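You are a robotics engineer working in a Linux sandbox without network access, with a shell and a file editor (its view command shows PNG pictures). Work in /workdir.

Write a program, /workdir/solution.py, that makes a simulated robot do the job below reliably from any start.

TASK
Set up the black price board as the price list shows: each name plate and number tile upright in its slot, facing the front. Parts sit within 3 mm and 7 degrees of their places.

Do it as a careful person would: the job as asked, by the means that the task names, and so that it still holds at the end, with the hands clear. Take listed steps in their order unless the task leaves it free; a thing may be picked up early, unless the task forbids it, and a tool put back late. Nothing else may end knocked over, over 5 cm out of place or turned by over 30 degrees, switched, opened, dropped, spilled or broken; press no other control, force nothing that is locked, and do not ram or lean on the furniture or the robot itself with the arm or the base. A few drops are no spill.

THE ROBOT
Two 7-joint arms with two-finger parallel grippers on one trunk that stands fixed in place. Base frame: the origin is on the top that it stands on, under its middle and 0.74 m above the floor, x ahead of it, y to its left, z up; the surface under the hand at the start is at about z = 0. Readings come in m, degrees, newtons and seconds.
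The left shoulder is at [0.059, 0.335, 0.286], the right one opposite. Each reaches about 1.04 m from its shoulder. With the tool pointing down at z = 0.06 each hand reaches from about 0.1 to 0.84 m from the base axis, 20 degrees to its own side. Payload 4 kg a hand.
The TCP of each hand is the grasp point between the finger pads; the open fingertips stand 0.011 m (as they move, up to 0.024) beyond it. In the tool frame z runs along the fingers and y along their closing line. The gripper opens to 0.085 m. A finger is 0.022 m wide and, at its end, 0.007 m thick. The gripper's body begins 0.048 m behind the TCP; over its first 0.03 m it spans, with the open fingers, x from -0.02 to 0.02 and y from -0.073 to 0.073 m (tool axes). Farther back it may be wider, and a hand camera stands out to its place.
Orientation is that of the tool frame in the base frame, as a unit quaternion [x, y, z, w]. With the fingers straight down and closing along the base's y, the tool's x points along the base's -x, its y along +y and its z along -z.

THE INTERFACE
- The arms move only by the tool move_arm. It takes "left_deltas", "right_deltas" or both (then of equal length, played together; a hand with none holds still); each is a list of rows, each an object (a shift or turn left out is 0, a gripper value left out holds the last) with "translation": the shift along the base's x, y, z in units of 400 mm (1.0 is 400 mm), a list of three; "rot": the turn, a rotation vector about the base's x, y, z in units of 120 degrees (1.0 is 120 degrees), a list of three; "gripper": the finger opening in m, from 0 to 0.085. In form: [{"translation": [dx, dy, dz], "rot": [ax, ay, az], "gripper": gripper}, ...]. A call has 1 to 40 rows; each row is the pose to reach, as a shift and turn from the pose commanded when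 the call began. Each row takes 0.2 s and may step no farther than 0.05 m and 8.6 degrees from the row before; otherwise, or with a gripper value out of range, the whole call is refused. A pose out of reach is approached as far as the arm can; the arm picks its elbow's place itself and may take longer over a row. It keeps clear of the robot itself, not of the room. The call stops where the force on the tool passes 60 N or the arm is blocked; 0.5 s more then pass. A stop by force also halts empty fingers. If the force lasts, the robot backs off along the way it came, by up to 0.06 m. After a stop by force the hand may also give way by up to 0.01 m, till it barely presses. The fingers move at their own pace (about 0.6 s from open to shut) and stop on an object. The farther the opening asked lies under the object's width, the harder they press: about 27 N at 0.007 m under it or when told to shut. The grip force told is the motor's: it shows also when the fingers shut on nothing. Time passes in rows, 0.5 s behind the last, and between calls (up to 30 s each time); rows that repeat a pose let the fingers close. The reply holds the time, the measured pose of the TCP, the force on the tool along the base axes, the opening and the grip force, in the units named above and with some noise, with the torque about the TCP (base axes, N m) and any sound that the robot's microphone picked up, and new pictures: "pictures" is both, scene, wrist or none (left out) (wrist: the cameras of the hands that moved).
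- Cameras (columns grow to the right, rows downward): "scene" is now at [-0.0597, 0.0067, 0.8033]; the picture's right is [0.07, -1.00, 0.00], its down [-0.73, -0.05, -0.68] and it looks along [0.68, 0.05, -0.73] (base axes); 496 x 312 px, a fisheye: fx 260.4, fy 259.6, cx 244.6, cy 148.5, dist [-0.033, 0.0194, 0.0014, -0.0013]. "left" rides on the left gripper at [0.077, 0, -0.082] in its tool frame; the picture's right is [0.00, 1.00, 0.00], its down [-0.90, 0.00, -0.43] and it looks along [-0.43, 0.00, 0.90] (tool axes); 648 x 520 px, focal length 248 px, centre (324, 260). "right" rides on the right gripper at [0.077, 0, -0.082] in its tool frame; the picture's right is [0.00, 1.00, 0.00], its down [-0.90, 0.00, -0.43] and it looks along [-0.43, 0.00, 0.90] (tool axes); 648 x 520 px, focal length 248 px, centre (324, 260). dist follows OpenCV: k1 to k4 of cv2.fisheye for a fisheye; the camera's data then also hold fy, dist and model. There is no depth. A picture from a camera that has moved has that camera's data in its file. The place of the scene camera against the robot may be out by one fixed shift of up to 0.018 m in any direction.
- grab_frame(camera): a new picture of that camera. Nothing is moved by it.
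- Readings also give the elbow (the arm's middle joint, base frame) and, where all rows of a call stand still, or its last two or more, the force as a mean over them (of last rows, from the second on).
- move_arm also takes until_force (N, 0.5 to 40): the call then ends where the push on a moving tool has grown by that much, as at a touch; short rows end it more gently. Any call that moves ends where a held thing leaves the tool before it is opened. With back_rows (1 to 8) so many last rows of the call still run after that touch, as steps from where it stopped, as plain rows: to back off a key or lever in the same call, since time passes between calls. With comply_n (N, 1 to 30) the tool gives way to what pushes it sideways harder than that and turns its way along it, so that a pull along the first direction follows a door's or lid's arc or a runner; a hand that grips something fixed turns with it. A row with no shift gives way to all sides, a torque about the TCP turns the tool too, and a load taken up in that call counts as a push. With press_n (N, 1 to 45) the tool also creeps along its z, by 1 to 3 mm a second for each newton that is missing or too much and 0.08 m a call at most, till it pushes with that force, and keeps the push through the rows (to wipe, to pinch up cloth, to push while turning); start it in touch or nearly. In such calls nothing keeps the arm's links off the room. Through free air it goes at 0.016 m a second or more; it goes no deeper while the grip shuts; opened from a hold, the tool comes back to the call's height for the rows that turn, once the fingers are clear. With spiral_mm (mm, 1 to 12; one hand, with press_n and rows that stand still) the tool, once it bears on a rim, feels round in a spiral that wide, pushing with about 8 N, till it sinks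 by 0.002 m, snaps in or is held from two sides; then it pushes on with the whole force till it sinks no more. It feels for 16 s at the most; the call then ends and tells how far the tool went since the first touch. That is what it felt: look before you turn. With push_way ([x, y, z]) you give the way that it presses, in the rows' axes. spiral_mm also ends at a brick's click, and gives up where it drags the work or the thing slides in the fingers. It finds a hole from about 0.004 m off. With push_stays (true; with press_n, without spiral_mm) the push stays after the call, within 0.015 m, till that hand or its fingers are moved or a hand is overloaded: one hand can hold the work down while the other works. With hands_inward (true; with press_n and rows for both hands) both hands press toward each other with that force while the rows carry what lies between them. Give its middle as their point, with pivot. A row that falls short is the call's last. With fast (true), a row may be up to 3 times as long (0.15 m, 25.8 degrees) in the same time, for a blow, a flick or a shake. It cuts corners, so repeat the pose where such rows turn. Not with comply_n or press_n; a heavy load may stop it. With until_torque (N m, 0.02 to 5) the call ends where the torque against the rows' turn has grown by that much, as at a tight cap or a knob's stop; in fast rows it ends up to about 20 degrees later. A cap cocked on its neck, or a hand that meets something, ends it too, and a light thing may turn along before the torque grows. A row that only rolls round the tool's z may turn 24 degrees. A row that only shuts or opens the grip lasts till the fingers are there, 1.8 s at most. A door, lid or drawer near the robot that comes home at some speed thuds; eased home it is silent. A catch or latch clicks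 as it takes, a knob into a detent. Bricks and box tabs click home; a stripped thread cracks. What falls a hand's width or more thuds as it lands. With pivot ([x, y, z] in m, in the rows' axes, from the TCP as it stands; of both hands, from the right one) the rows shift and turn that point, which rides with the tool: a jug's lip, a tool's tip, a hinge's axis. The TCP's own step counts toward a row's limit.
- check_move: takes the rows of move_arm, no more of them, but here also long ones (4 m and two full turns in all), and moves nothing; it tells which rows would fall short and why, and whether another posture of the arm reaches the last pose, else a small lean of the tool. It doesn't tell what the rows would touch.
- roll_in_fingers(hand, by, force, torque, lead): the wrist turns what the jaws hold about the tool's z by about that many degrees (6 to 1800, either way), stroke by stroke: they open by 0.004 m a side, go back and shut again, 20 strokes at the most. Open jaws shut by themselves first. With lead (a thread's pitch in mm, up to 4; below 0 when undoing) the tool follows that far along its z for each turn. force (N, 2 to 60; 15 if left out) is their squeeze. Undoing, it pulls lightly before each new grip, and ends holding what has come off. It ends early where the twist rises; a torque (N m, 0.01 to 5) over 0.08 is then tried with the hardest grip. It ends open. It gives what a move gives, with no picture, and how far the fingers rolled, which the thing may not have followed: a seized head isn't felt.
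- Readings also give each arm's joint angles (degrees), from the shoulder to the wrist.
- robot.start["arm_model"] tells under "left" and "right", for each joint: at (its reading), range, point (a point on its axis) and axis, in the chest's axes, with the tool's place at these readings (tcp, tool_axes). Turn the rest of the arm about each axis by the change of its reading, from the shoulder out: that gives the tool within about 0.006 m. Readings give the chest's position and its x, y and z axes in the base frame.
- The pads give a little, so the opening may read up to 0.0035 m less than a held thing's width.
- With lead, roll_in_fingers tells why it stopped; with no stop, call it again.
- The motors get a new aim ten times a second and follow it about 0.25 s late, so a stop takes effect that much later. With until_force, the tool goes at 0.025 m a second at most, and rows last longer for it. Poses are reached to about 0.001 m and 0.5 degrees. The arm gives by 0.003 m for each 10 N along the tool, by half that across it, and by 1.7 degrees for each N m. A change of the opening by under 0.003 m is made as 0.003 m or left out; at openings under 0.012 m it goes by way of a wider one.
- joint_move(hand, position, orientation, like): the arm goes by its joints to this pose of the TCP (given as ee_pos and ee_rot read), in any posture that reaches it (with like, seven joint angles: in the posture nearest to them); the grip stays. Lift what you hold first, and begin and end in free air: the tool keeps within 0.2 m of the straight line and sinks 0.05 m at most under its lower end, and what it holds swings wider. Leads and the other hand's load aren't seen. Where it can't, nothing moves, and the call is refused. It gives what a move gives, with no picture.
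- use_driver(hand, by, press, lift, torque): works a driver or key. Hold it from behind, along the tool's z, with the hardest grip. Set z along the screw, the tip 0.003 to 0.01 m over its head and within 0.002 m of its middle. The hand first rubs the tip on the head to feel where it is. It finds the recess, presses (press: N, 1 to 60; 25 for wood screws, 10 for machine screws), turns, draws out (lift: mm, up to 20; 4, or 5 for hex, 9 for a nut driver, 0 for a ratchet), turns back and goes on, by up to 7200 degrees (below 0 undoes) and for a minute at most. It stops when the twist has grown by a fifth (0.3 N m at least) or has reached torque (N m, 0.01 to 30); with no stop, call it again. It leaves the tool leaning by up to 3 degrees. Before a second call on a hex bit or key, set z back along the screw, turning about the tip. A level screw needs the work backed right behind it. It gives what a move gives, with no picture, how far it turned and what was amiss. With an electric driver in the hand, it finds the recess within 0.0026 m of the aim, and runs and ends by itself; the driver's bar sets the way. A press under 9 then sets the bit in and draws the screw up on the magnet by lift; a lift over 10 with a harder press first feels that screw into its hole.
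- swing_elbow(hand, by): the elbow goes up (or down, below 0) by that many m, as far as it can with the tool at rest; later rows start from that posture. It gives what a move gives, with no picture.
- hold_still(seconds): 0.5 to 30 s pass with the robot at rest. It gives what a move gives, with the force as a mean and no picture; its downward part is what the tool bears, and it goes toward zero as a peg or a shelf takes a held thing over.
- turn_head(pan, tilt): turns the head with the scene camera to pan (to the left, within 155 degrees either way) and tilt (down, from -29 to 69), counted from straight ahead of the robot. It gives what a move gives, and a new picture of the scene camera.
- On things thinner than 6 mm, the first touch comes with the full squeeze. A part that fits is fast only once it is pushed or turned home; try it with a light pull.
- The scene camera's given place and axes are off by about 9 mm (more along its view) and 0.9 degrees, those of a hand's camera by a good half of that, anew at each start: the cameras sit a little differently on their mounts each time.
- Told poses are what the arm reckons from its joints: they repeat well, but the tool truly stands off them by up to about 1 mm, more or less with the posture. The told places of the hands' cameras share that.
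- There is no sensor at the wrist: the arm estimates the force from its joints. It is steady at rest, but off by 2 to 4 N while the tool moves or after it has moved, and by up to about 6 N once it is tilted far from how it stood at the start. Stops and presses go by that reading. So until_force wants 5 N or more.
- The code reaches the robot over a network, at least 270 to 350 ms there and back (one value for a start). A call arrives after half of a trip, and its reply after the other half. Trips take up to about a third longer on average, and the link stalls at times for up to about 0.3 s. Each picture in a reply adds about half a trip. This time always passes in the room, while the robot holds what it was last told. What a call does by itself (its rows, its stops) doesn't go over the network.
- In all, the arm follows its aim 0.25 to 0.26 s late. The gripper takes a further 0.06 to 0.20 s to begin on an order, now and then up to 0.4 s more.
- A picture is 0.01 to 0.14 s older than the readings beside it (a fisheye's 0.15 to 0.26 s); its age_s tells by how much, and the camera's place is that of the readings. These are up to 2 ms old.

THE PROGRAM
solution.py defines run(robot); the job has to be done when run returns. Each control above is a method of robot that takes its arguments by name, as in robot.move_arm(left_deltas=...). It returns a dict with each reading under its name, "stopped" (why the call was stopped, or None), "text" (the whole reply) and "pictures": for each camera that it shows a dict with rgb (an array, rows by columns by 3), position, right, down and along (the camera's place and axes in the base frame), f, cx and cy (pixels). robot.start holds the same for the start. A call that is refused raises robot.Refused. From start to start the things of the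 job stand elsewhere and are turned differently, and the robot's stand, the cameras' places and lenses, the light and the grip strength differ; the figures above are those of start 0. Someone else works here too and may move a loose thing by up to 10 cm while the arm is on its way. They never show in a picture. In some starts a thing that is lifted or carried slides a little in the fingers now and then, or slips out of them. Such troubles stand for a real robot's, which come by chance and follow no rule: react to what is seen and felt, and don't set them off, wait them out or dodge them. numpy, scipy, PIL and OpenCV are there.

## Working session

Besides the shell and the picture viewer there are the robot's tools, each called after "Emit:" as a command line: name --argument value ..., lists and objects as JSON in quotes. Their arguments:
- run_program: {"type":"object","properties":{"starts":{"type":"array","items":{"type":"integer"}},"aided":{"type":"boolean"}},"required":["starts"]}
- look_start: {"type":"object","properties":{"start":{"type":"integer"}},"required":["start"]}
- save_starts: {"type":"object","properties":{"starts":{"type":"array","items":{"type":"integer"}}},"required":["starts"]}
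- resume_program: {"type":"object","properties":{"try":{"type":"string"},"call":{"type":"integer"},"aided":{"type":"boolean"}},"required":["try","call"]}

Start 0 reads:
time_s: 0.0
left_ee_pos: [0.3956, 0.2346, 0.3278]
left_ee_rot: [-0.001, 1.0, 0.001, 0.001]
left_contact_force: [0.0, 0.0, 0.0]
left_torque: [0.0, 0.0, 0.0]
left_width: 0.085
left_gripper_force: 0.0
left_joint angles: [-14.7, 7.9, -34.8, 95.7, 4.7, 77.8, 159.1]
left_elbow: [0.1101, 0.35, 0.703]
right_ee_pos: [0.3662, -0.0858, 0.3535]
right_ee_rot: [-0.001, 1.0, 0.0, 0.001]
right_contact_force: [0.0, 0.0, 0.0]
right_torque: [0.0, 0.0, 0.0]
right_width: 0.085
right_gripper_force: 0.0
right_joint angles: [24.5, 11.7, -17.5, 85.3, 3.6, 83.4, 137.9]
right_elbow: [0.1391, -0.2999, 0.6979]
chest position: [-0.0, -0.0001, 0.2858]
chest axes: [[1.0, 0.0004, 0.0], [-0.0004, 1.0, 0.0], [0.0, 0.0, 1.0]]
head pan, tilt: [3.8, 47.1]
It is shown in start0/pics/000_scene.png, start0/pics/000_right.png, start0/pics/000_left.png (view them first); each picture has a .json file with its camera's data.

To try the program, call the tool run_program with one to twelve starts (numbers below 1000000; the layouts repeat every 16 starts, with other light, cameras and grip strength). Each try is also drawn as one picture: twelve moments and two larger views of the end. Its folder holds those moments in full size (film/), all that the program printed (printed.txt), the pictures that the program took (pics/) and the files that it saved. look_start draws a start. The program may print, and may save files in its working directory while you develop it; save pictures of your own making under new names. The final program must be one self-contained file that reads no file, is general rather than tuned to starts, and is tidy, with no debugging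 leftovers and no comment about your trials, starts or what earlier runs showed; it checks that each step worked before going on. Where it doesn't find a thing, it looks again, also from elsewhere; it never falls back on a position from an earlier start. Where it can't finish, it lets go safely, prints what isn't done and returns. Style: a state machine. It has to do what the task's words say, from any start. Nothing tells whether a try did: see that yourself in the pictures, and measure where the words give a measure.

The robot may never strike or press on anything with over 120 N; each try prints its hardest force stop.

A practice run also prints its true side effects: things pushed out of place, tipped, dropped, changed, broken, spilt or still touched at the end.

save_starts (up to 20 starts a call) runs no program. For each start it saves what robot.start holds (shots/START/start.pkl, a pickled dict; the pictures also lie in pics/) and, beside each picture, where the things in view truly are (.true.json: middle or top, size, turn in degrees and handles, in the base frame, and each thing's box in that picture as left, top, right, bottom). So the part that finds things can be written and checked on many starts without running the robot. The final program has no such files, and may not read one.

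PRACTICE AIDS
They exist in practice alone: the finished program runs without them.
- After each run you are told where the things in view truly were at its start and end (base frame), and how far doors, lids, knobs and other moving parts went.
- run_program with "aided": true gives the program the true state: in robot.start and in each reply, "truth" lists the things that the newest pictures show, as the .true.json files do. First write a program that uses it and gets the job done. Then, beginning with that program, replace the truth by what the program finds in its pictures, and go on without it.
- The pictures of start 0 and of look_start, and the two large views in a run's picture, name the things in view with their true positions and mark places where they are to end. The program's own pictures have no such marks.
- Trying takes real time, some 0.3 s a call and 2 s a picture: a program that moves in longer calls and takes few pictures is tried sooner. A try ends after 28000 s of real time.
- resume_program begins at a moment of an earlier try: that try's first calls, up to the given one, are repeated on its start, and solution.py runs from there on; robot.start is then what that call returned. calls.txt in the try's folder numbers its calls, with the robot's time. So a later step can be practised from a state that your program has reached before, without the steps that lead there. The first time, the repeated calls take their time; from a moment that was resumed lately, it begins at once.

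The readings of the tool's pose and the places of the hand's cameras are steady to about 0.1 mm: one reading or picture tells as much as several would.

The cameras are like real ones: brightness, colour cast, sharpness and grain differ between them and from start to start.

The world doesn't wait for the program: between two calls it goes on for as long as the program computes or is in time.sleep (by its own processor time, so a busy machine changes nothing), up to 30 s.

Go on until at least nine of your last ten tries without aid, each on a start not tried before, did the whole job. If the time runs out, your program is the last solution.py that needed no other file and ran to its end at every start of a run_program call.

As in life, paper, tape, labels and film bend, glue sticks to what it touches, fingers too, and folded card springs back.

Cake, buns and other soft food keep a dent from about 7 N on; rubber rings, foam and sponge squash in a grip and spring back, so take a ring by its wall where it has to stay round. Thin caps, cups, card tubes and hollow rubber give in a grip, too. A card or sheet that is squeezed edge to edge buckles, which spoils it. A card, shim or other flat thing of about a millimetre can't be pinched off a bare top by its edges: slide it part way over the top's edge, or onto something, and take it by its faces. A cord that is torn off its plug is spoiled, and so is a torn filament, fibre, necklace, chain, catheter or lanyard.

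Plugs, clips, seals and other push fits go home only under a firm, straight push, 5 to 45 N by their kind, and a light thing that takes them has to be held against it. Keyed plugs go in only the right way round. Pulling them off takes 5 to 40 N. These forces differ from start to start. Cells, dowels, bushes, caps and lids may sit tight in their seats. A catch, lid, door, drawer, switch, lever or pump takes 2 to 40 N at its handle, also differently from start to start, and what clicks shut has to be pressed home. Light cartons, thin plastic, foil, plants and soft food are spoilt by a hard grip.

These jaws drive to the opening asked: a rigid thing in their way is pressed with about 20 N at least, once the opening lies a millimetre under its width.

```bash
cd /workdir; ls -laR . | head -50; cat start0/pics/*.json; nproc; free -g; python3 -c "import cv2, numpy, scipy; print(cv2.__version__, numpy.__version__, scipy.__version__)"; pip list 2>/dev/null
```

```text
.:
total 16
drwxr-xr-x  4 agent agent 4096 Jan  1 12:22 .
drwxr-xr-x 22 root  root  4096 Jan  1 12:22 ..
drwxr-xr-x  2 agent agent 4096 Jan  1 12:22 pics
drwxr-xr-x  3 agent agent 4096 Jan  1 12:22 start0

./pics:
total 8
drwxr-xr-x 2 agent agent 4096 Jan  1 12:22 .
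drwxr-xr-x 4 agent agent 4096 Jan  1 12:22 ..

./start0:
total 12
drwxr-xr-x 3 agent agent 4096 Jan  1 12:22 .
drwxr-xr-x 4 agent agent 4096 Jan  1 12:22 ..
drwxr-xr-x 2 agent agent 4096 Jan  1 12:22 pics

./start0/pics:
total 1212
drwxr-xr-x 2 agent agent   4096 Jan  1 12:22 .
drwxr-xr-x 3 agent agent   4096 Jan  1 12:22 ..
-rw-r--r-- 1 agent agent    192 Jan  1  1970 000_left.json
-rw-r--r-- 1 agent agent 447658 Jan  1  1970 000_left.png
-rw-r--r-- 1 agent agent    195 Jan  1  1970 000_right.json
-rw-r--r-- 1 agent agent 529165 Jan  1  1970 000_right.png
-rw-r--r-- 1 agent agent    275 Jan  1  1970 000_scene.json
-rw-r--r-- 1 agent agent 234237 Jan  1  1970 000_scene.png
{"position": [0.3189, 0.2339, 0.4088], "right": [-0.0033, 1.0, 0.0006], "down": [0.903, 0.0028, 0.4296], "along": [0.4296, 0.002, -0.903], "f": 248.0, "cx": 324.0, "cy": 260.0, "age_s": 0.022}{"position": [0.2884, -0.0866, 0.4359], "right": [-0.003, 1.0, 0.0001], "down": [0.9032, 0.0026, 0.4293], "along": [0.4293, 0.0013, -0.9032], "f": 248.0, "cx": 324.0, "cy": 260.0, "age_s": 0.022}{"position": [-0.0597, 0.0067, 0.8033], "right": [0.0674, -0.9977, 0.0], "down": [-0.7311, -0.0494, -0.6804], "along": [0.6789, 0.0459, -0.7328], "f": 260.4, "cx": 244.6, "cy": 148.5, "fy": 259.6, "dist": [-0.033, 0.0194, 0.0014, -0.0013], "model": "fisheye", "age_s": 0.227}2
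               total        used        free      shared  buff/cache   available
Mem:               3           0           3           0           0           3
Swap:              0           0           0
4.12.0 2.3.5 1.16.1
```

View /workdir/start0/pics/000_scene.png

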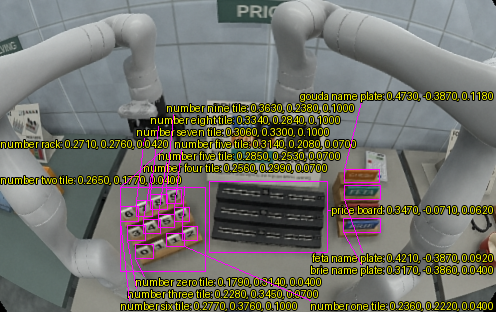

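View /workdir/start0/pics/000_right.png

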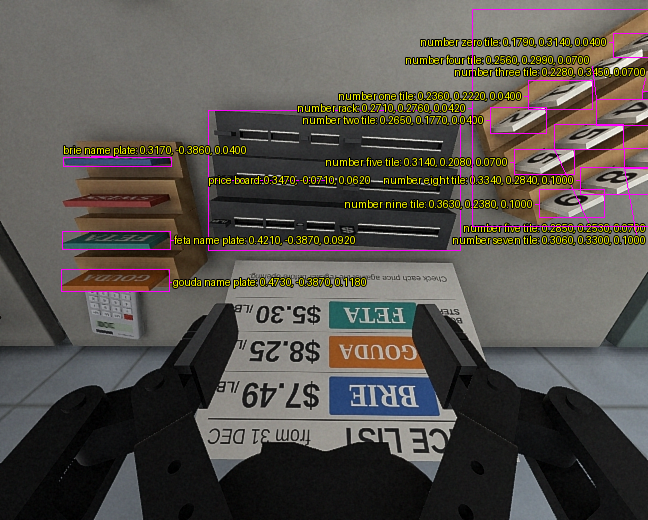

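View /workdir/start0/pics/000_left.png

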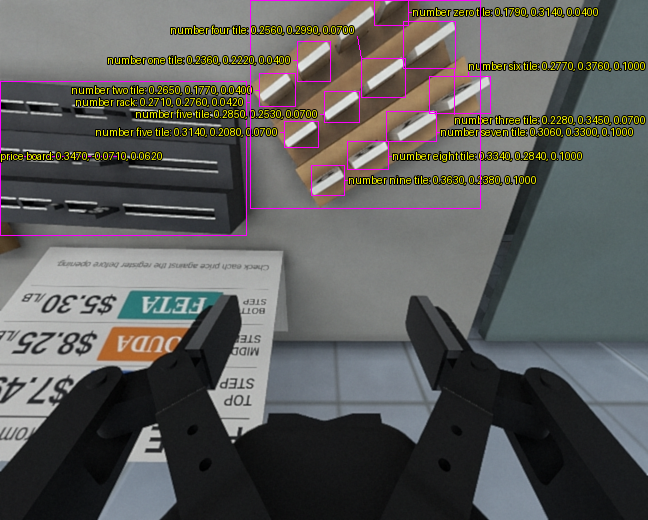

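Emit:
save_starts --starts '[0,1,2,3,4,5,6,7,8,9,10,11,12,13,14,15]'

```text
shots/0: start.pkl, pics/000_scene.true.json, pics/000_right.true.json, pics/000_left.true.json
shots/1: start.pkl, pics/000_scene.true.json, pics/000_right.true.json, pics/000_left.true.json
shots/2: start.pkl, pics/000_scene.true.json, pics/000_right.true.json, pics/000_left.true.json
shots/3: start.pkl, pics/000_scene.true.json, pics/000_right.true.json, pics/000_left.true.json
shots/4: start.pkl, pics/000_scene.true.json, pics/000_right.true.json, pics/000_left.true.json
shots/5: start.pkl, pics/000_scene.true.json, pics/000_right.true.json, pics/000_left.true.json
shots/6: start.pkl, pics/000_scene.true.json, pics/000_right.true.json, pics/000_left.true.json
shots/7: start.pkl, pics/000_scene.true.json, pics/000_right.true.json, pics/000_left.true.json
shots/8: start.pkl, pics/000_scene.true.json, pics/000_right.true.json, pics/000_left.true.json
shots/9: start.pkl, pics/000_scene.true.json, pics/000_right.true.json, pics/000_left.true.json
shots/10: start.pkl, pics/000_scene.true.json, pics/000_right.true.json, pics/000_left.true.json
shots/11: start.pkl, pics/000_scene.true.json, pics/000_right.true.json, pics/000_left.true.json
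shots/12: start.pkl, pics/000_scene.true.json, pics/000_right.true.json, pics/000_left.true.json
shots/13: start.pkl, pics/000_scene.true.json, pics/000_right.true.json, pics/000_left.true.json
shots/14: start.pkl, pics/000_scene.true.json, pics/000_right.true.json, pics/000_left.true.json
shots/15: start.pkl, pics/000_scene.true.json, pics/000_right.true.json, pics/000_left.true.json
```

```bash
cd /workdir; ls -R shots/0; cat shots/0/pics/000_scene.true.json; python3 -c "
import pickle
s=pickle.load(open('shots/0/start.pkl','rb'))
for k,v in s.items():
    if k=='pictures':
        for c,p in v.items(): print(c,{a:(b if a!='rgb' else b.shape) for a,b in p.items()})
    else: print(k,v)
"
```

```text
shots/0:
pics
start.pkl

shots/0/pics:
000_left.json
000_left.png
000_left.true.json
000_right.json
000_right.png
000_right.true.json
000_scene.json
000_scene.png
000_scene.true.json
{"time_s": 0.0, "things": [{"name": "price board", "centre": [0.347, -0.071, 0.062], "size": [0.356, 0.174, 0.124], "yaw": -93.0, "tilt": 0, "foot_top_z": [0.0, 0.124], "box": [209, 181, 327, 252]}, {"name": "number zero tile", "centre": [0.179, 0.314, 0.04], "size": [0.04, 0.008, 0.06], "yaw": -58.0, "tilt": 0, "foot_top_z": [0.01, 0.07], "box": [135, 244, 153, 258]}, {"name": "number two tile", "centre": [0.265, 0.177, 0.04], "size": [0.04, 0.008, 0.06], "yaw": -58.0, "tilt": 0, "foot_top_z": [0.01, 0.07], "box": [182, 226, 197, 240]}, {"name": "number three tile", "centre": [0.228, 0.345, 0.07], "size": [0.04, 0.008, 0.06], "yaw": -58.0, "tilt": 0, "foot_top_z": [0.04, 0.1], "box": [127, 225, 145, 240]}, {"name": "number four tile", "centre": [0.256, 0.299, 0.07], "size": [0.04, 0.008, 0.06], "yaw": -58.0, "tilt": 0, "foot_top_z": [0.04, 0.1], "box": [143, 219, 160, 233]}, {"name": "number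 five tile", "centre": [0.285, 0.253, 0.07], "size": [0.04, 0.008, 0.06], "yaw": -58.0, "tilt": 0, "foot_top_z": [0.04, 0.1], "box": [158, 214, 174, 227]}, {"name": "number five tile", "centre": [0.314, 0.208, 0.07], "size": [0.04, 0.008, 0.06], "yaw": -58.0, "tilt": 0, "foot_top_z": [0.04, 0.1], "box": [174, 207, 189, 221]}, {"name": "number seven tile", "centre": [0.306, 0.33, 0.1], "size": [0.04, 0.008, 0.06], "yaw": -58.0, "tilt": 0, "foot_top_z": [0.07, 0.13], "box": [136, 200, 152, 216]}, {"name": "number eight tile", "centre": [0.334, 0.284, 0.1], "size": [0.04, 0.008, 0.06], "yaw": -58.0, "tilt": 0, "foot_top_z": [0.07, 0.13], "box": [150, 194, 167, 209]}, {"name": "number nine tile", "centre": [0.363, 0.238, 0.1], "size": [0.04, 0.008, 0.06], "yaw": -58.0, "tilt": 0, "foot_top_z": [0.07, 0.13], "box": [166, 189, 181, 203]}, {"name": "feta name plate", "centre": [0.421, -0.387, 0.092], "size": [0.12, 0.008, 0.06], "yaw": -90.0, "tilt": 0, "foot_top_z": [0.062, 0.122], "box": [344, 185, 380, 199]}, {"name": "gouda name plate", "centre": [0.473, -0.387, 0.118], "size": [0.12, 0.008, 0.06], "yaw": -90.0, "tilt": 0, "foot_top_z": [0.088, 0.148], "box": [344, 169, 379, 182]}, {"name": "brie name plate", "centre": [0.317, -0.386, 0.04], "size": [0.12, 0.008, 0.06], "yaw": -90.0, "tilt": 0, "foot_top_z": [0.01, 0.07], "box": [343, 218, 380, 232]}, {"name": "number six tile", "centre": [0.277, 0.376, 0.1], "size": [0.04, 0.008, 0.06], "yaw": -58.0, "tilt": 0, "foot_top_z": [0.07, 0.13], "box": [120, 206, 138, 221]}, {"name": "number rack", "centre": [0.271, 0.276, 0.042], "size": [0.22, 0.174, 0.084], "yaw": -58.0, "tilt": 0, "foot_top_z": [0.0, 0.084], "box": [120, 187, 205, 271]}, {"name": "number one tile", "centre": [0.236, 0.222, 0.04], "size": [0.04, 0.008, 0.06],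 "yaw": -58.0, "tilt": 0, "foot_top_z": [0.01, 0.07], "box": [166, 233, 184, 246]}]}stopped None
text time_s: 0.0
left_ee_pos: [0.3956, 0.2346, 0.3278]
left_ee_rot: [-0.001, 1.0, 0.001, 0.001]
left_contact_force: [0.0, 0.0, 0.0]
left_torque: [0.0, 0.0, 0.0]
left_width: 0.085
left_gripper_force: 0.0
left_joint angles: [-14.7, 7.9, -34.8, 95.7, 4.7, 77.8, 159.1]
left_elbow: [0.1101, 0.35, 0.703]
right_ee_pos: [0.3662, -0.0858, 0.3535]
right_ee_rot: [-0.001, 1.0, 0.0, 0.001]
right_contact_force: [0.0, 0.0, 0.0]
right_torque: [0.0, 0.0, 0.0]
right_width: 0.085
right_gripper_force: 0.0
right_joint angles: [24.5, 11.7, -17.5, 85.3, 3.6, 83.4, 137.9]
right_elbow: [0.1391, -0.2999, 0.6979]
chest position: [-0.0, -0.0001, 0.2858]
chest axes: [[1.0, 0.0004, 0.0], [-0.0004, 1.0, 0.0], [0.0, 0.0, 1.0]]
head pan, tilt: [3.8, 47.1]
time_s 0.0
left_ee_pos [0.3956, 0.2346, 0.3278]
left_ee_rot [-0.001, 1.0, 0.001, 0.001]
left_contact_force [0.0, 0.0, 0.0]
left_torque [0.0, 0.0, 0.0]
left_width 0.085
left_gripper_force 0.0
left_joint angles [-14.7, 7.9, -34.8, 95.7, 4.7, 77.8, 159.1]
left_elbow [0.1101, 0.35, 0.703]
right_ee_pos [0.3662, -0.0858, 0.3535]
right_ee_rot [-0.001, 1.0, 0.0, 0.001]
right_contact_force [0.0, 0.0, 0.0]
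right_torque [0.0, 0.0, 0.0]
right_width 0.085
right_gripper_force 0.0
right_joint angles [24.5, 11.7, -17.5, 85.3, 3.6, 83.4, 137.9]
right_elbow [0.1391, -0.2999, 0.6979]
chest position [-0.0, -0.0001, 0.2858]
chest axes [[1.0, 0.0004, 0.0], [-0.0004, 1.0, 0.0], [0.0, 0.0, 1.0]]
head pan, tilt [3.8, 47.1]
scene {'position': array([-0.0597,  0.0067,  0.8033]), 'right': array([ 0.0674, -0.9977,  0.    ]), 'down': array([-0.7311, -0.0494, -0.6804]), 'along': array([ 0.6789,  0.0459, -0.7328]), 'f': 260.4, 'cx': 244.6, 'cy': 148.5, 'fy': 259.6, 'dist': array([-0.033 ,  0.0194,  0.0014, -0.0013]), 'model': 'fisheye', 'age_s': 0.227, 'rgb': (312, 496, 3)}
right {'position': array([ 0.2884, -0.0866,  0.4359]), 'right': array([-3.e-03,  1.e+00,  1.e-04]), 'down': array([0.9032, 0.0026, 0.4293]), 'along': array([ 0.4293,  0.0013, -0.9032]), 'f': 248.0, 'cx': 324.0, 'cy': 260.0, 'age_s': 0.022, 'rgb': (520, 648, 3)}
left {'position': array([0.3189, 0.2339, 0.4088]), 'right': array([-3.3e-03,  1.0e+00,  6.0e-04]), 'down': array([0.903 , 0.0028, 0.4296]), 'along': array([ 0.4296,  0.002 , -0.903 ]), 'f': 248.0, 'cx': 324.0, 'cy': 260.0, 'age_s': 0.022, 'rgb': (520, 648, 3)}
arm_model {'left': {'at': [-14.68, 7.86, -34.82, 95.72, 4.66, 77.82, 159.09], 'range': [[-175.0, 175.0], [-126.0, 126.0], [-175.0, 175.0], [2.0, 145.0], [-175.0, 175.0], [-117.0, 117.0], [-175.0, 175.0]], 'point': [[0.06, 0.33, -0.1283], [0.0586, 0.3352, 0.0], [0.0849, 0.3487, 0.2084], [0.1105, 0.35, 0.4173], [0.2988, 0.2715, 0.3739], [0.3955, 0.2344, 0.3516], [0.3956, 0.2344, 0.1842]], 'axis': [[0.0, 0.0, -1.0], [-0.2534, 0.9674, 0.0], [0.1323, 0.0347, 0.9906], [0.3392, 0.9375, -0.0781], [0.9135, -0.3481, -0.2106], [0.3563, 0.9344, 0.0012], [0.0009, 0.001, -1.0]], 'slides': [False, False, False, False, False, False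, False], 'tcp': [0.3957, 0.2346, 0.0421], 'tool_axes': [[-1.0, -0.0007, -0.0009], [-0.0007, 1.0, 0.001], [0.0009, 0.001, -1.0]]}, 'right': {'at': [24.51, 11.73, -17.51, 85.32, 3.56, 83.43, 137.95], 'range': [[-175.0, 175.0], [-126.0, 126.0], [-175.0, 175.0], [2.0, 145.0], [-175.0, 175.0], [-117.0, 117.0], [-175.0, 175.0]], 'point': [[0.06, -0.33, -0.1283], [0.0622, -0.3349, 0.0], [0.1038, -0.3229, 0.206], [0.1385, -0.3004, 0.4124], [0.2879, -0.1569, 0.3891], [0.3659, -0.0862, 0.3771], [0.366, -0.086, 0.2097]], 'axis': [[0.0, 0.0, 1.0], [-0.4149, 0.9099, 0.0], [-0.185, -0.0844, -0.9791], [-0.6638, 0.7454, 0.0612], [-0.7373, -0.6659, 0.1134], [-0.6703, 0.7421, -0.0004], [-0.001, -0.0003, 1.0]], 'slides': [False, False, False, False, False, False, False], 'tcp': [0.3661, -0.086, 0.0676], 'tool_axes': [[-1.0, -0.0007, -0.001], [-0.0007, 1.0, 0.0003], [0.001, 0.0003, -1.0]]}}
```

```bash
cd /workdir; mkdir -p dev; python3 -c "
import cv2,numpy as np
for j in range(2):
  ims=[cv2.imread(f'shots/{i}/pics/000_scene.png') for i in range(8*j,8*j+8)]
  ims=[cv2.resize(i[60:],None,fx=1.8,fy=1.8,interpolation=cv2.INTER_CUBIC) for i in ims]
  cv2.imwrite(f'dev/m{j}.png',np.vstack([np.hstack(ims[2*r:2*r+2]) for r in range(4)]))
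"
```

```text
(no output)
```

View /workdir/dev/m0.png

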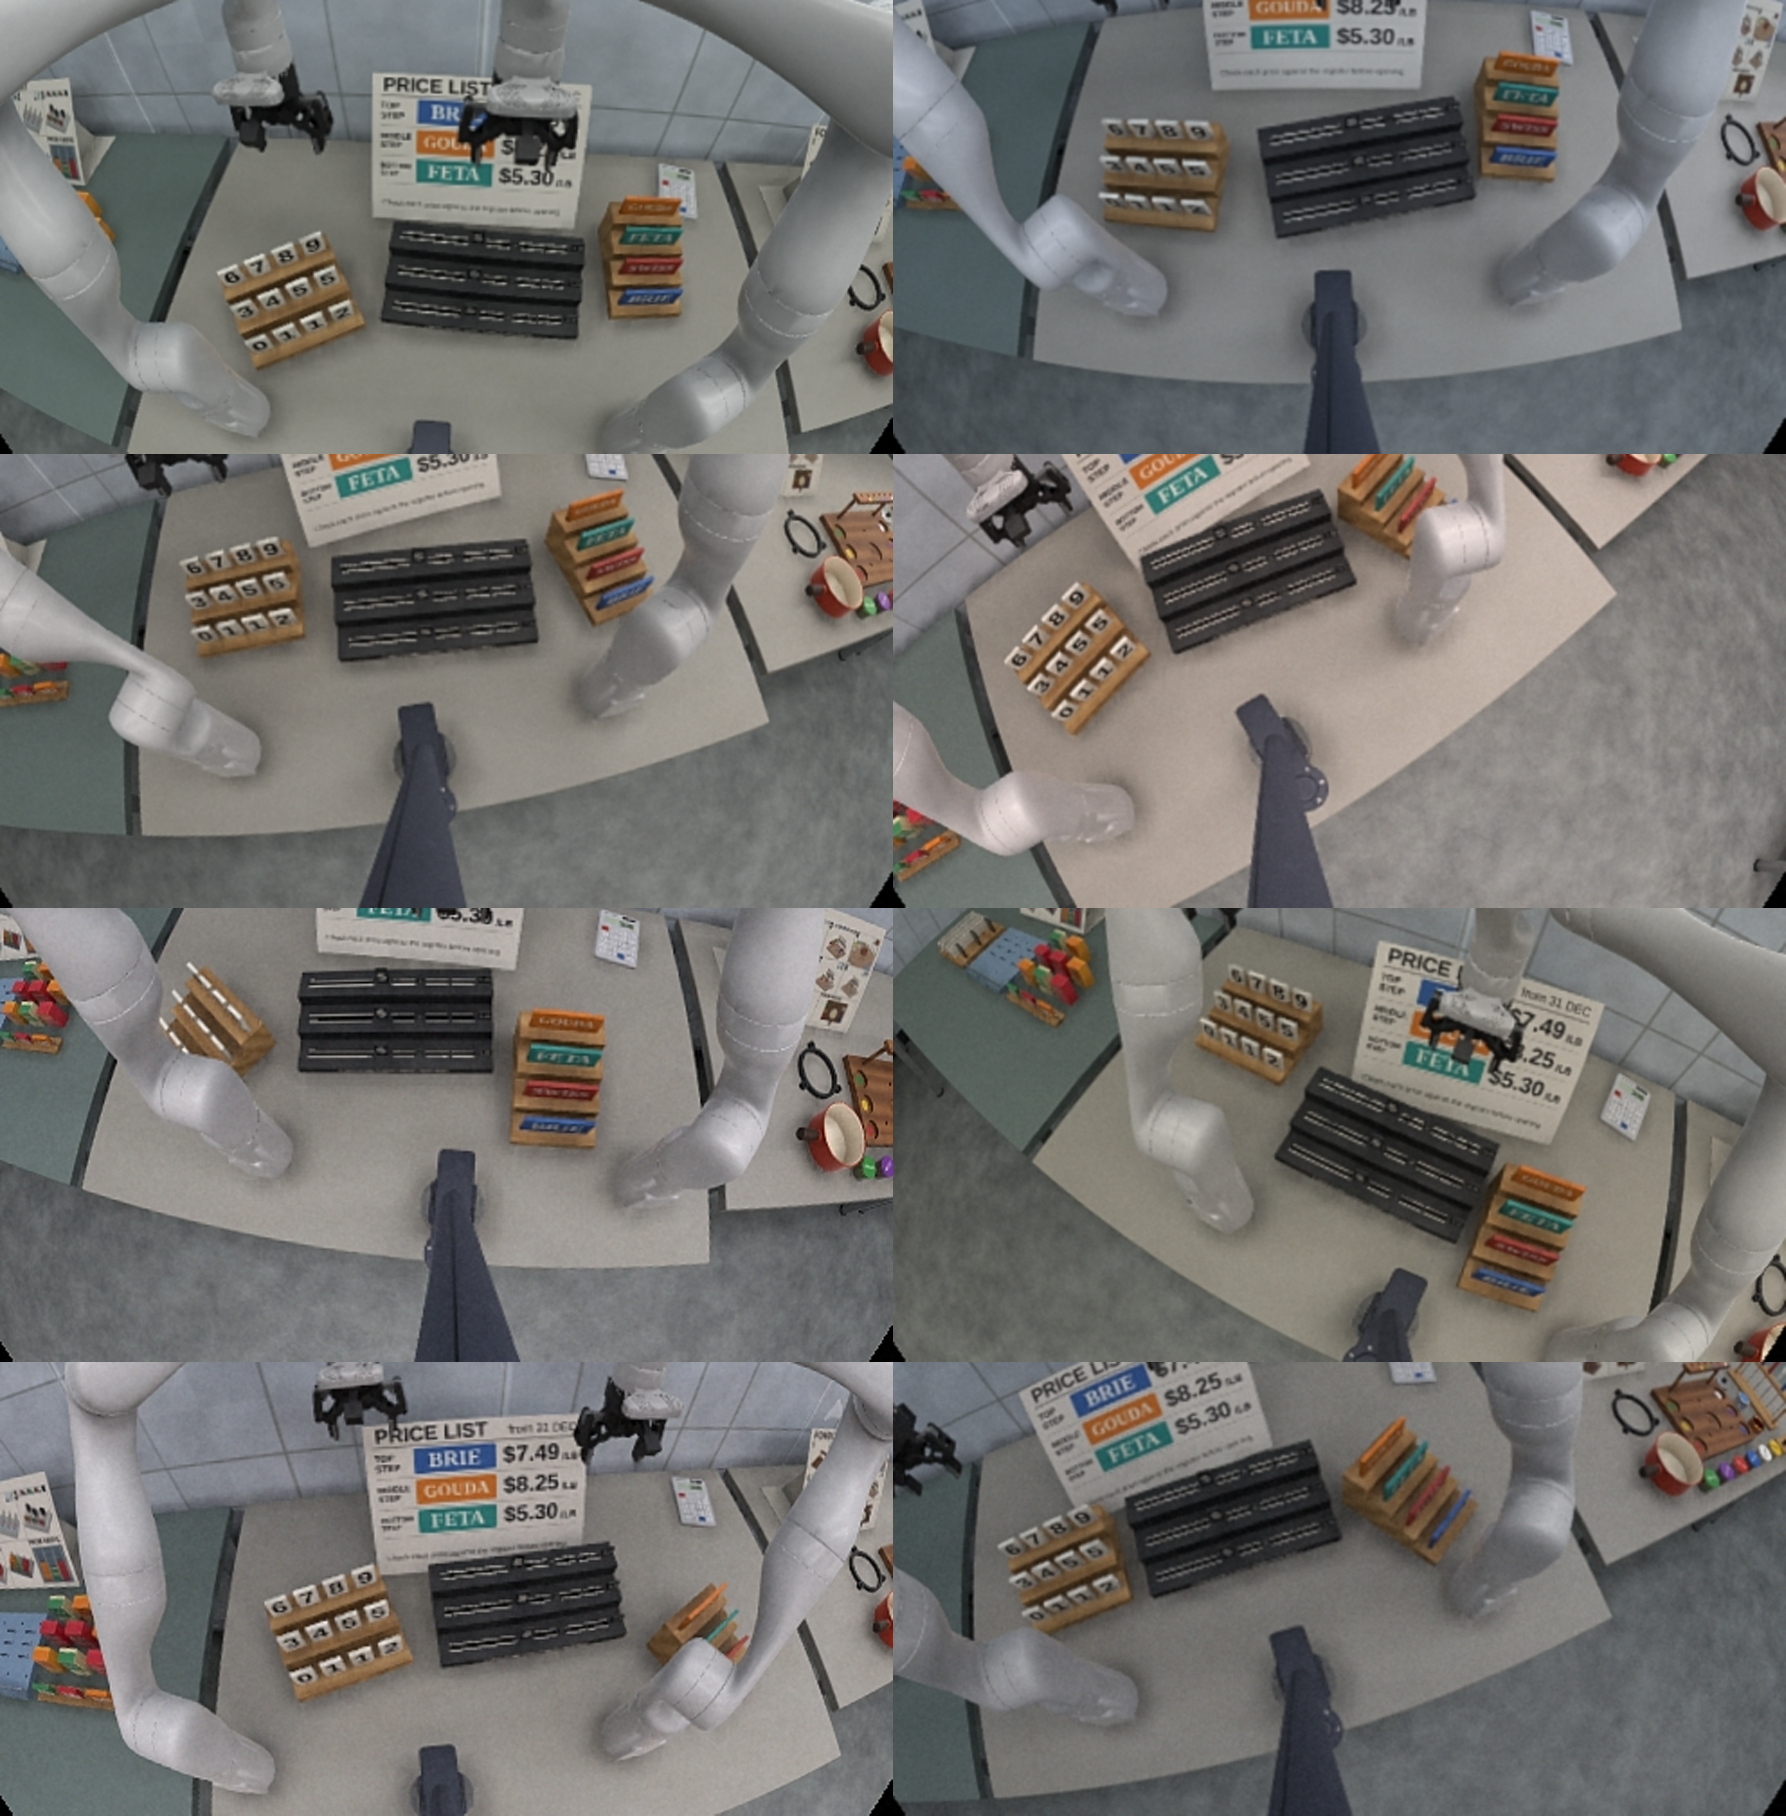

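View /workdir/dev/m1.png

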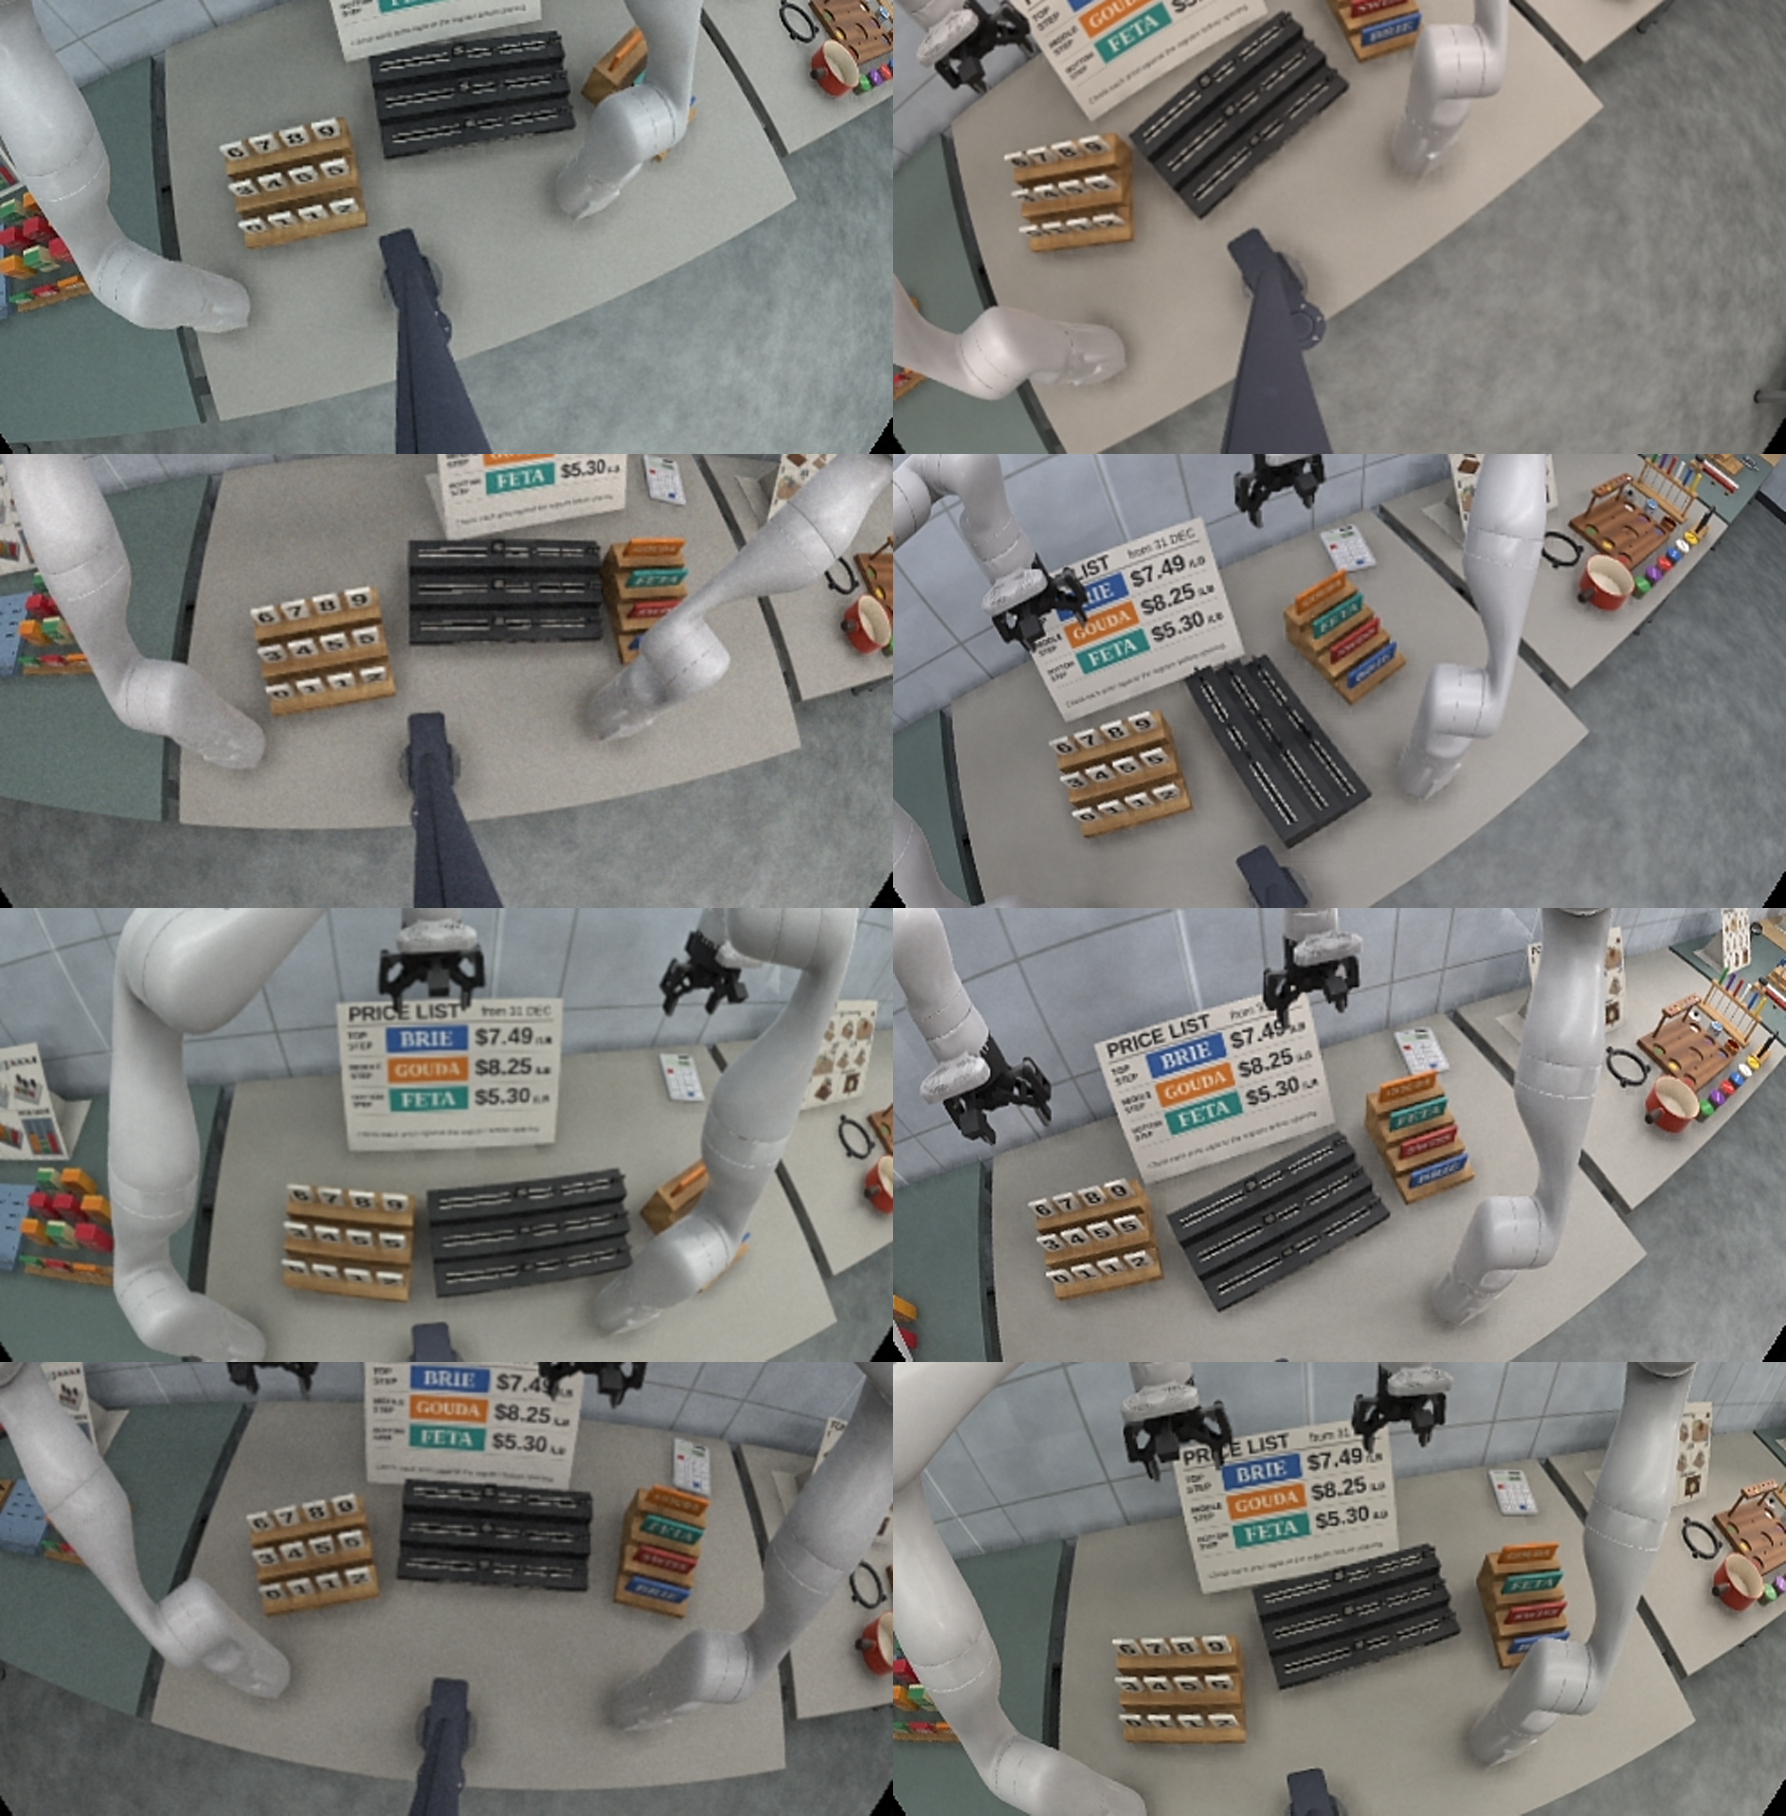

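```bash
cd /workdir; cat > dev/tab.py <<'E'
import json,glob,pickle,numpy as np
for i in range(16):
    T={}
    for c in ['scene','left','right']:
        for t in json.load(open(f'shots/{i}/pics/000_{c}.true.json'))['things']:
            T[(t['name'],tuple(t['centre']))]=t
    s=pickle.load(open(f'shots/{i}/start.pkl','rb'))
    print(i,s['left_ee_pos'],s['right_ee_pos'],s['head pan, tilt'],s['chest position'], s['pictures']['left']['f'],s['pictures']['right']['f'],s['pictures']['scene']['f'])
    for (n,c),t in sorted(T.items()):
        if 'tile' in n: continue
        print('    ',n,c,t['size'],t['yaw'],t['tilt'],t['foot_top_z'], {k:v for k,v in t.items() if k not in ('name','centre','size','yaw','tilt','foot_top_z','box')})
E
python3 dev/tab.py
```

```text
0 [0.3956, 0.2346, 0.3278] [0.3662, -0.0858, 0.3535] [3.8, 47.1] [-0.0, -0.0001, 0.2858] 248.0 248.0 260.4
     brie name plate (0.317, -0.386, 0.04) [0.12, 0.008, 0.06] -90.0 0 [0.01, 0.07] {}
     feta name plate (0.421, -0.387, 0.092) [0.12, 0.008, 0.06] -90.0 0 [0.062, 0.122] {}
     gouda name plate (0.473, -0.387, 0.118) [0.12, 0.008, 0.06] -90.0 0 [0.088, 0.148] {}
     number rack (0.271, 0.276, 0.042) [0.22, 0.174, 0.084] -58.0 0 [0.0, 0.084] {}
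     price board (0.347, -0.071, 0.062) [0.356, 0.174, 0.124] -93.0 0 [0.0, 0.124] {}
1 [0.4542, 0.3003, 0.2825] [0.3736, -0.0438, 0.331] [-2.0, 62.9] [-0.0002, 0.0001, 0.2857] 248.0 248.0 260.4
     brie name plate (0.274, -0.353, 0.04) [0.12, 0.008, 0.06] -97.0 0 [0.01, 0.07] {}
     feta name plate (0.377, -0.366, 0.092) [0.12, 0.008, 0.06] -97.0 0 [0.062, 0.122] {}
     gouda name plate (0.429, -0.372, 0.118) [0.12, 0.008, 0.06] -97.0 0 [0.088, 0.148] {}
     number rack (0.262, 0.303, 0.042) [0.22, 0.174, 0.084] -95.0 0 [0.0, 0.084] {}
     price board (0.27, -0.068, 0.062) [0.356, 0.174, 0.124] -80.0 0 [0.0, 0.124] {}
     price list (0.56, 0.021, 0.133) [0.42, 0.193, 0.265] -92.0 0 [0.0, 0.265] {}
2 [0.3733, 0.2683, 0.3407] [0.3663, -0.0856, 0.3549] [-10.3, 64.0] [0.0, -0.0001, 0.2858] 248.0 248.0 260.4
     brie name plate (0.224, -0.415, 0.04) [0.12, 0.008, 0.06] -79.0 0 [0.01, 0.07] {}
     feta name plate (0.326, -0.394, 0.092) [0.12, 0.008, 0.06] -79.0 0 [0.062, 0.122] {}
     gouda name plate (0.377, -0.384, 0.118) [0.12, 0.008, 0.06] -79.0 0 [0.088, 0.148] {}
     number rack (0.339, 0.297, 0.042) [0.22, 0.174, 0.084] -88.0 0 [0.0, 0.084] {}
     price board (0.273, -0.061, 0.062) [0.356, 0.174, 0.124] -94.0 0 [0.0, 0.124] {}
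3 [0.4373, 0.1421, 0.2714] [0.4997, -0.2141, 0.268] [-32.9, 68.8] [-0.0001, 0.0001, 0.286] 248.0 248.0 260.4
     feta name plate (0.274, -0.421, 0.092) [0.12, 0.008, 0.06] -70.0 0 [0.062, 0.122] {}
     gouda name plate (0.322, -0.402, 0.118) [0.12, 0.008, 0.06] -70.0 0 [0.088, 0.148] {}
     number rack (0.326, 0.246, 0.042) [0.22, 0.174, 0.084] -76.0 0 [0.0, 0.084] {}
     price board (0.295, -0.113, 0.062) [0.356, 0.174, 0.124] -101.0 0 [0.0, 0.124] {}
     price list (0.546, -0.135, 0.133) [0.42, 0.193, 0.265] -87.0 0 [0.0, 0.265] {}
4 [0.4219, 0.4377, 0.3633] [0.3743, 0.0378, 0.2799] [4.8, 64.9] [-0.0, -0.0, 0.2858] 248.0 248.0 260.4
     brie name plate (0.144, -0.164, 0.04) [0.12, 0.008, 0.06] -90.0 0 [0.01, 0.07] {}
     feta name plate (0.248, -0.164, 0.092) [0.12, 0.008, 0.06] -90.0 0 [0.062, 0.122] {}
     gouda name plate (0.3, -0.164, 0.118) [0.12, 0.008, 0.06] -90.0 0 [0.088, 0.148] {}
     plate rack (0.222, -0.164, 0.051) [0.15, 0.208, 0.102] -90.0 0 [0.0, 0.102] {}
     price board (0.319, 0.131, 0.062) [0.356, 0.174, 0.124] -85.0 0 [0.0, 0.124] {}
     price list (0.589, 0.115, 0.133) [0.42, 0.193, 0.265] -92.0 0 [0.0, 0.265] {}
     swiss name plate (0.196, -0.164, 0.066) [0.12, 0.008, 0.06] -90.0 0 [0.036, 0.096] {}
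5 [0.4247, 0.5585, 0.2907] [0.3716, 0.0624, 0.2436] [27.0, 54.8] [0.0001, -0.0001, 0.2859] 248.0 248.0 260.4
     brie name plate (0.132, -0.159, 0.04) [0.12, 0.008, 0.06] -87.0 0 [0.01, 0.07] {}
     feta name plate (0.236, -0.153, 0.092) [0.12, 0.008, 0.06] -87.0 0 [0.062, 0.122] {}
     gouda name plate (0.288, -0.151, 0.118) [0.12, 0.008, 0.06] -87.0 0 [0.088, 0.148] {}
     price board (0.263, 0.122, 0.062) [0.356, 0.174, 0.124] -91.0 0 [0.0, 0.124] {}
     price list (0.502, 0.053, 0.133) [0.42, 0.193, 0.265] -82.0 0 [0.0, 0.265] {}
6 [0.5385, 0.0742, 0.3046] [0.4383, -0.3216, 0.305] [-4.9, 51.8] [-0.0002, 0.0, 0.286] 248.0 248.0 260.4
     feta name plate (0.184, -0.518, 0.092) [0.12, 0.008, 0.06] -65.0 0 [0.062, 0.122] {}
     gouda name plate (0.231, -0.496, 0.118) [0.12, 0.008, 0.06] -65.0 0 [0.088, 0.148] {}
     number rack (0.301, 0.158, 0.042) [0.22, 0.174, 0.084] -72.0 0 [0.0, 0.084] {}
     price board (0.328, -0.197, 0.062) [0.356, 0.174, 0.124] -88.0 0 [0.0, 0.124] {}
     price list (0.539, -0.128, 0.133) [0.42, 0.193, 0.265] -90.0 0 [0.0, 0.265] {}
7 [0.3606, 0.4613, 0.3388] [0.3752, 0.0213, 0.3738] [-17.8, 63.8] [0.0, -0.0001, 0.2857] 248.0 248.0 260.4
     brie name plate (0.187, -0.324, 0.04) [0.12, 0.008, 0.06] -57.0 0 [0.01, 0.07] {}
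     feta name plate (0.274, -0.268, 0.092) [0.12, 0.008, 0.06] -57.0 0 [0.062, 0.122] {}
     gouda name plate (0.318, -0.239, 0.118) [0.12, 0.008, 0.06] -57.0 0 [0.088, 0.148] {}
     number rack (0.299, 0.374, 0.042) [0.22, 0.174, 0.084] -84.0 0 [0.0, 0.084] {}
     price board (0.309, 0.042, 0.062) [0.356, 0.174, 0.124] -89.0 0 [0.0, 0.124] {}
8 [0.4592, 0.0207, 0.3753] [0.4871, -0.5217, 0.3214] [-18.3, 68.8] [-0.0001, -0.0002, 0.2858] 248.0 248.0 260.4
     calculator (0.558, -0.68, 0.01) [0.1, 0.145, 0.02] -102.0 0 [0.0, 0.02] {}
     gouda name plate (0.253, -0.5, 0.118) [0.12, 0.008, 0.06] -64.0 0 [0.088, 0.148] {}
     number rack (0.22, 0.142, 0.042) [0.22, 0.174, 0.084] -96.0 0 [0.0, 0.084] {}
     plate rack (0.183, -0.534, 0.051) [0.15, 0.208, 0.102] -64.0 0 [0.0, 0.102] {}
     price board (0.288, -0.21, 0.062) [0.356, 0.174, 0.124] -99.0 0 [0.0, 0.124] {}
     price list (0.542, -0.219, 0.133) [0.42, 0.193, 0.265] -93.0 0 [0.0, 0.265] {}
9 [0.4233, 0.1803, 0.2935] [0.4845, -0.2463, 0.273] [-34.0, 68.8] [-0.0, -0.0001, 0.2856] 248.0 248.0 260.4
     brie name plate (0.268, -0.424, 0.04) [0.12, 0.008, 0.06] -102.0 0 [0.01, 0.07] {}
     feta name plate (0.37, -0.446, 0.092) [0.12, 0.008, 0.06] -102.0 0 [0.062, 0.122] {}
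     gouda name plate (0.421, -0.457, 0.118) [0.12, 0.008, 0.06] -102.0 0 [0.088, 0.148] {}
     number rack (0.32, 0.237, 0.042) [0.22, 0.174, 0.084] -115.0 0 [0.0, 0.084] {}
     price board (0.279, -0.108, 0.062) [0.356, 0.174, 0.124] -80.0 0 [0.0, 0.124] {}
     price list (0.56, -0.056, 0.133) [0.42, 0.193, 0.265] -89.0 0 [0.0, 0.265] {}
10 [0.447, 0.1099, 0.3097] [0.4161, -0.35, 0.3323] [-5.4, 63.5] [-0.0002, 0.0001, 0.2859] 248.0 248.0 260.4
     brie name plate (0.174, -0.443, 0.04) [0.12, 0.008, 0.06] -91.0 0 [0.01, 0.07] {}
     feta name plate (0.278, -0.444, 0.092) [0.12, 0.008, 0.06] -91.0 0 [0.062, 0.122] {}
     gouda name plate (0.33, -0.445, 0.118) [0.12, 0.008, 0.06] -91.0 0 [0.088, 0.148] {}
     plate rack (0.252, -0.444, 0.051) [0.15, 0.208, 0.102] -91.0 0 [0.0, 0.102] {}
     price board (0.3, -0.165, 0.062) [0.356, 0.174, 0.124] -94.0 0 [0.0, 0.124] {}
     price list (0.575, -0.262, 0.133) [0.42, 0.193, 0.265] -80.0 0 [0.0, 0.265] {}
11 [0.4449, 0.1161, 0.3113] [0.4585, -0.2923, 0.3378] [-33.2, 50.9] [0.0, -0.0001, 0.2857] 248.0 248.0 260.4
     brie name plate (0.281, -0.369, 0.04) [0.12, 0.008, 0.06] -83.0 0 [0.01, 0.07] {}
     feta name plate (0.384, -0.356, 0.092) [0.12, 0.008, 0.06] -83.0 0 [0.062, 0.122] {}
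     gouda name plate (0.436, -0.35, 0.118) [0.12, 0.008, 0.06] -83.0 0 [0.088, 0.148] {}
     number rack (0.317, 0.152, 0.042) [0.22, 0.174, 0.084] -100.0 0 [0.0, 0.084] {}
     price board (0.248, -0.133, 0.062) [0.356, 0.174, 0.124] 2.0 0 [0.0, 0.124] {}
     price list (0.581, 0.021, 0.133) [0.42, 0.193, 0.265] -96.0 0 [0.0, 0.265] {}
12 [0.4574, -0.0477, 0.3697] [0.4353, -0.4826, 0.3558] [-7.1, 47.6] [0.0001, 0.0, 0.2857] 248.0 248.0 260.4
     calculator (0.558, -0.68, 0.01) [0.1, 0.145, 0.02] -102.0 0 [0.0, 0.02] {}
     gouda name plate (0.238, -0.507, 0.118) [0.12, 0.008, 0.06] -70.0 0 [0.088, 0.148] {}
     number rack (0.239, 0.123, 0.042) [0.22, 0.174, 0.084] -100.0 0 [0.0, 0.084] {}
     plate rack (0.165, -0.533, 0.051) [0.15, 0.208, 0.102] -70.0 0 [0.0, 0.102] {}
     price board (0.221, -0.198, 0.062) [0.356, 0.174, 0.124] -91.0 0 [0.0, 0.124] {}
     price list (0.538, -0.093, 0.133) [0.42, 0.193, 0.265] -94.0 0 [0.0, 0.265] {}
13 [0.4075, 0.2143, 0.3702] [0.4816, -0.2506, 0.3357] [-24.2, 45.3] [-0.0002, 0.0, 0.2859] 248.0 248.0 260.4
     brie name plate (0.286, -0.415, 0.04) [0.12, 0.008, 0.06] -94.0 0 [0.01, 0.07] {}
     feta name plate (0.389, -0.422, 0.092) [0.12, 0.008, 0.06] -94.0 0 [0.062, 0.122] {}
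     gouda name plate (0.441, -0.426, 0.118) [0.12, 0.008, 0.06] -94.0 0 [0.088, 0.148] {}
     number rack (0.392, 0.234, 0.042) [0.22, 0.174, 0.084] -94.0 0 [0.0, 0.084] {}
     price board (0.317, -0.109, 0.062) [0.356, 0.174, 0.124] -82.0 0 [0.0, 0.124] {}
     price list (0.602, -0.092, 0.133) [0.42, 0.193, 0.265] -91.0 0 [0.0, 0.265] {}
14 [0.4464, 0.3109, 0.3175] [0.4311, -0.1585, 0.3477] [6.6, 59.3] [-0.0001, 0.0001, 0.2857] 248.0 248.0 260.4
     brie name plate (0.268, -0.371, 0.04) [0.12, 0.008, 0.06] -102.0 0 [0.01, 0.07] {}
     feta name plate (0.37, -0.392, 0.092) [0.12, 0.008, 0.06] -102.0 0 [0.062, 0.122] {}
     gouda name plate (0.42, -0.402, 0.118) [0.12, 0.008, 0.06] -102.0 0 [0.088, 0.148] {}
     number rack (0.281, 0.274, 0.042) [0.22, 0.174, 0.084] -72.0 0 [0.0, 0.084] {}
     price board (0.36, -0.06, 0.062) [0.356, 0.174, 0.124] -89.0 0 [0.0, 0.124] {}
     price list (0.584, 0.004, 0.133) [0.42, 0.193, 0.265] -89.0 0 [0.0, 0.265] {}
15 [0.4528, 0.083, 0.3708] [0.485, -0.2453, 0.3259] [-13.4, 49.3] [0.0, -0.0, 0.2861] 248.0 248.0 260.4
     brie name plate (0.197, -0.468, 0.04) [0.12, 0.008, 0.06] -99.0 0 [0.01, 0.07] {}
     feta name plate (0.3, -0.485, 0.092) [0.12, 0.008, 0.06] -99.0 0 [0.062, 0.122] {}
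     gouda name plate (0.351, -0.493, 0.118) [0.12, 0.008, 0.06] -99.0 0 [0.088, 0.148] {}
     number rack (0.261, 0.188, 0.042) [0.22, 0.174, 0.084] -97.0 0 [0.0, 0.084] {}
     price board (0.351, -0.156, 0.062) [0.356, 0.174, 0.124] -85.0 0 [0.0, 0.124] {}
     price list (0.586, -0.073, 0.133) [0.42, 0.193, 0.265] -89.0 0 [0.0, 0.265] {}
```

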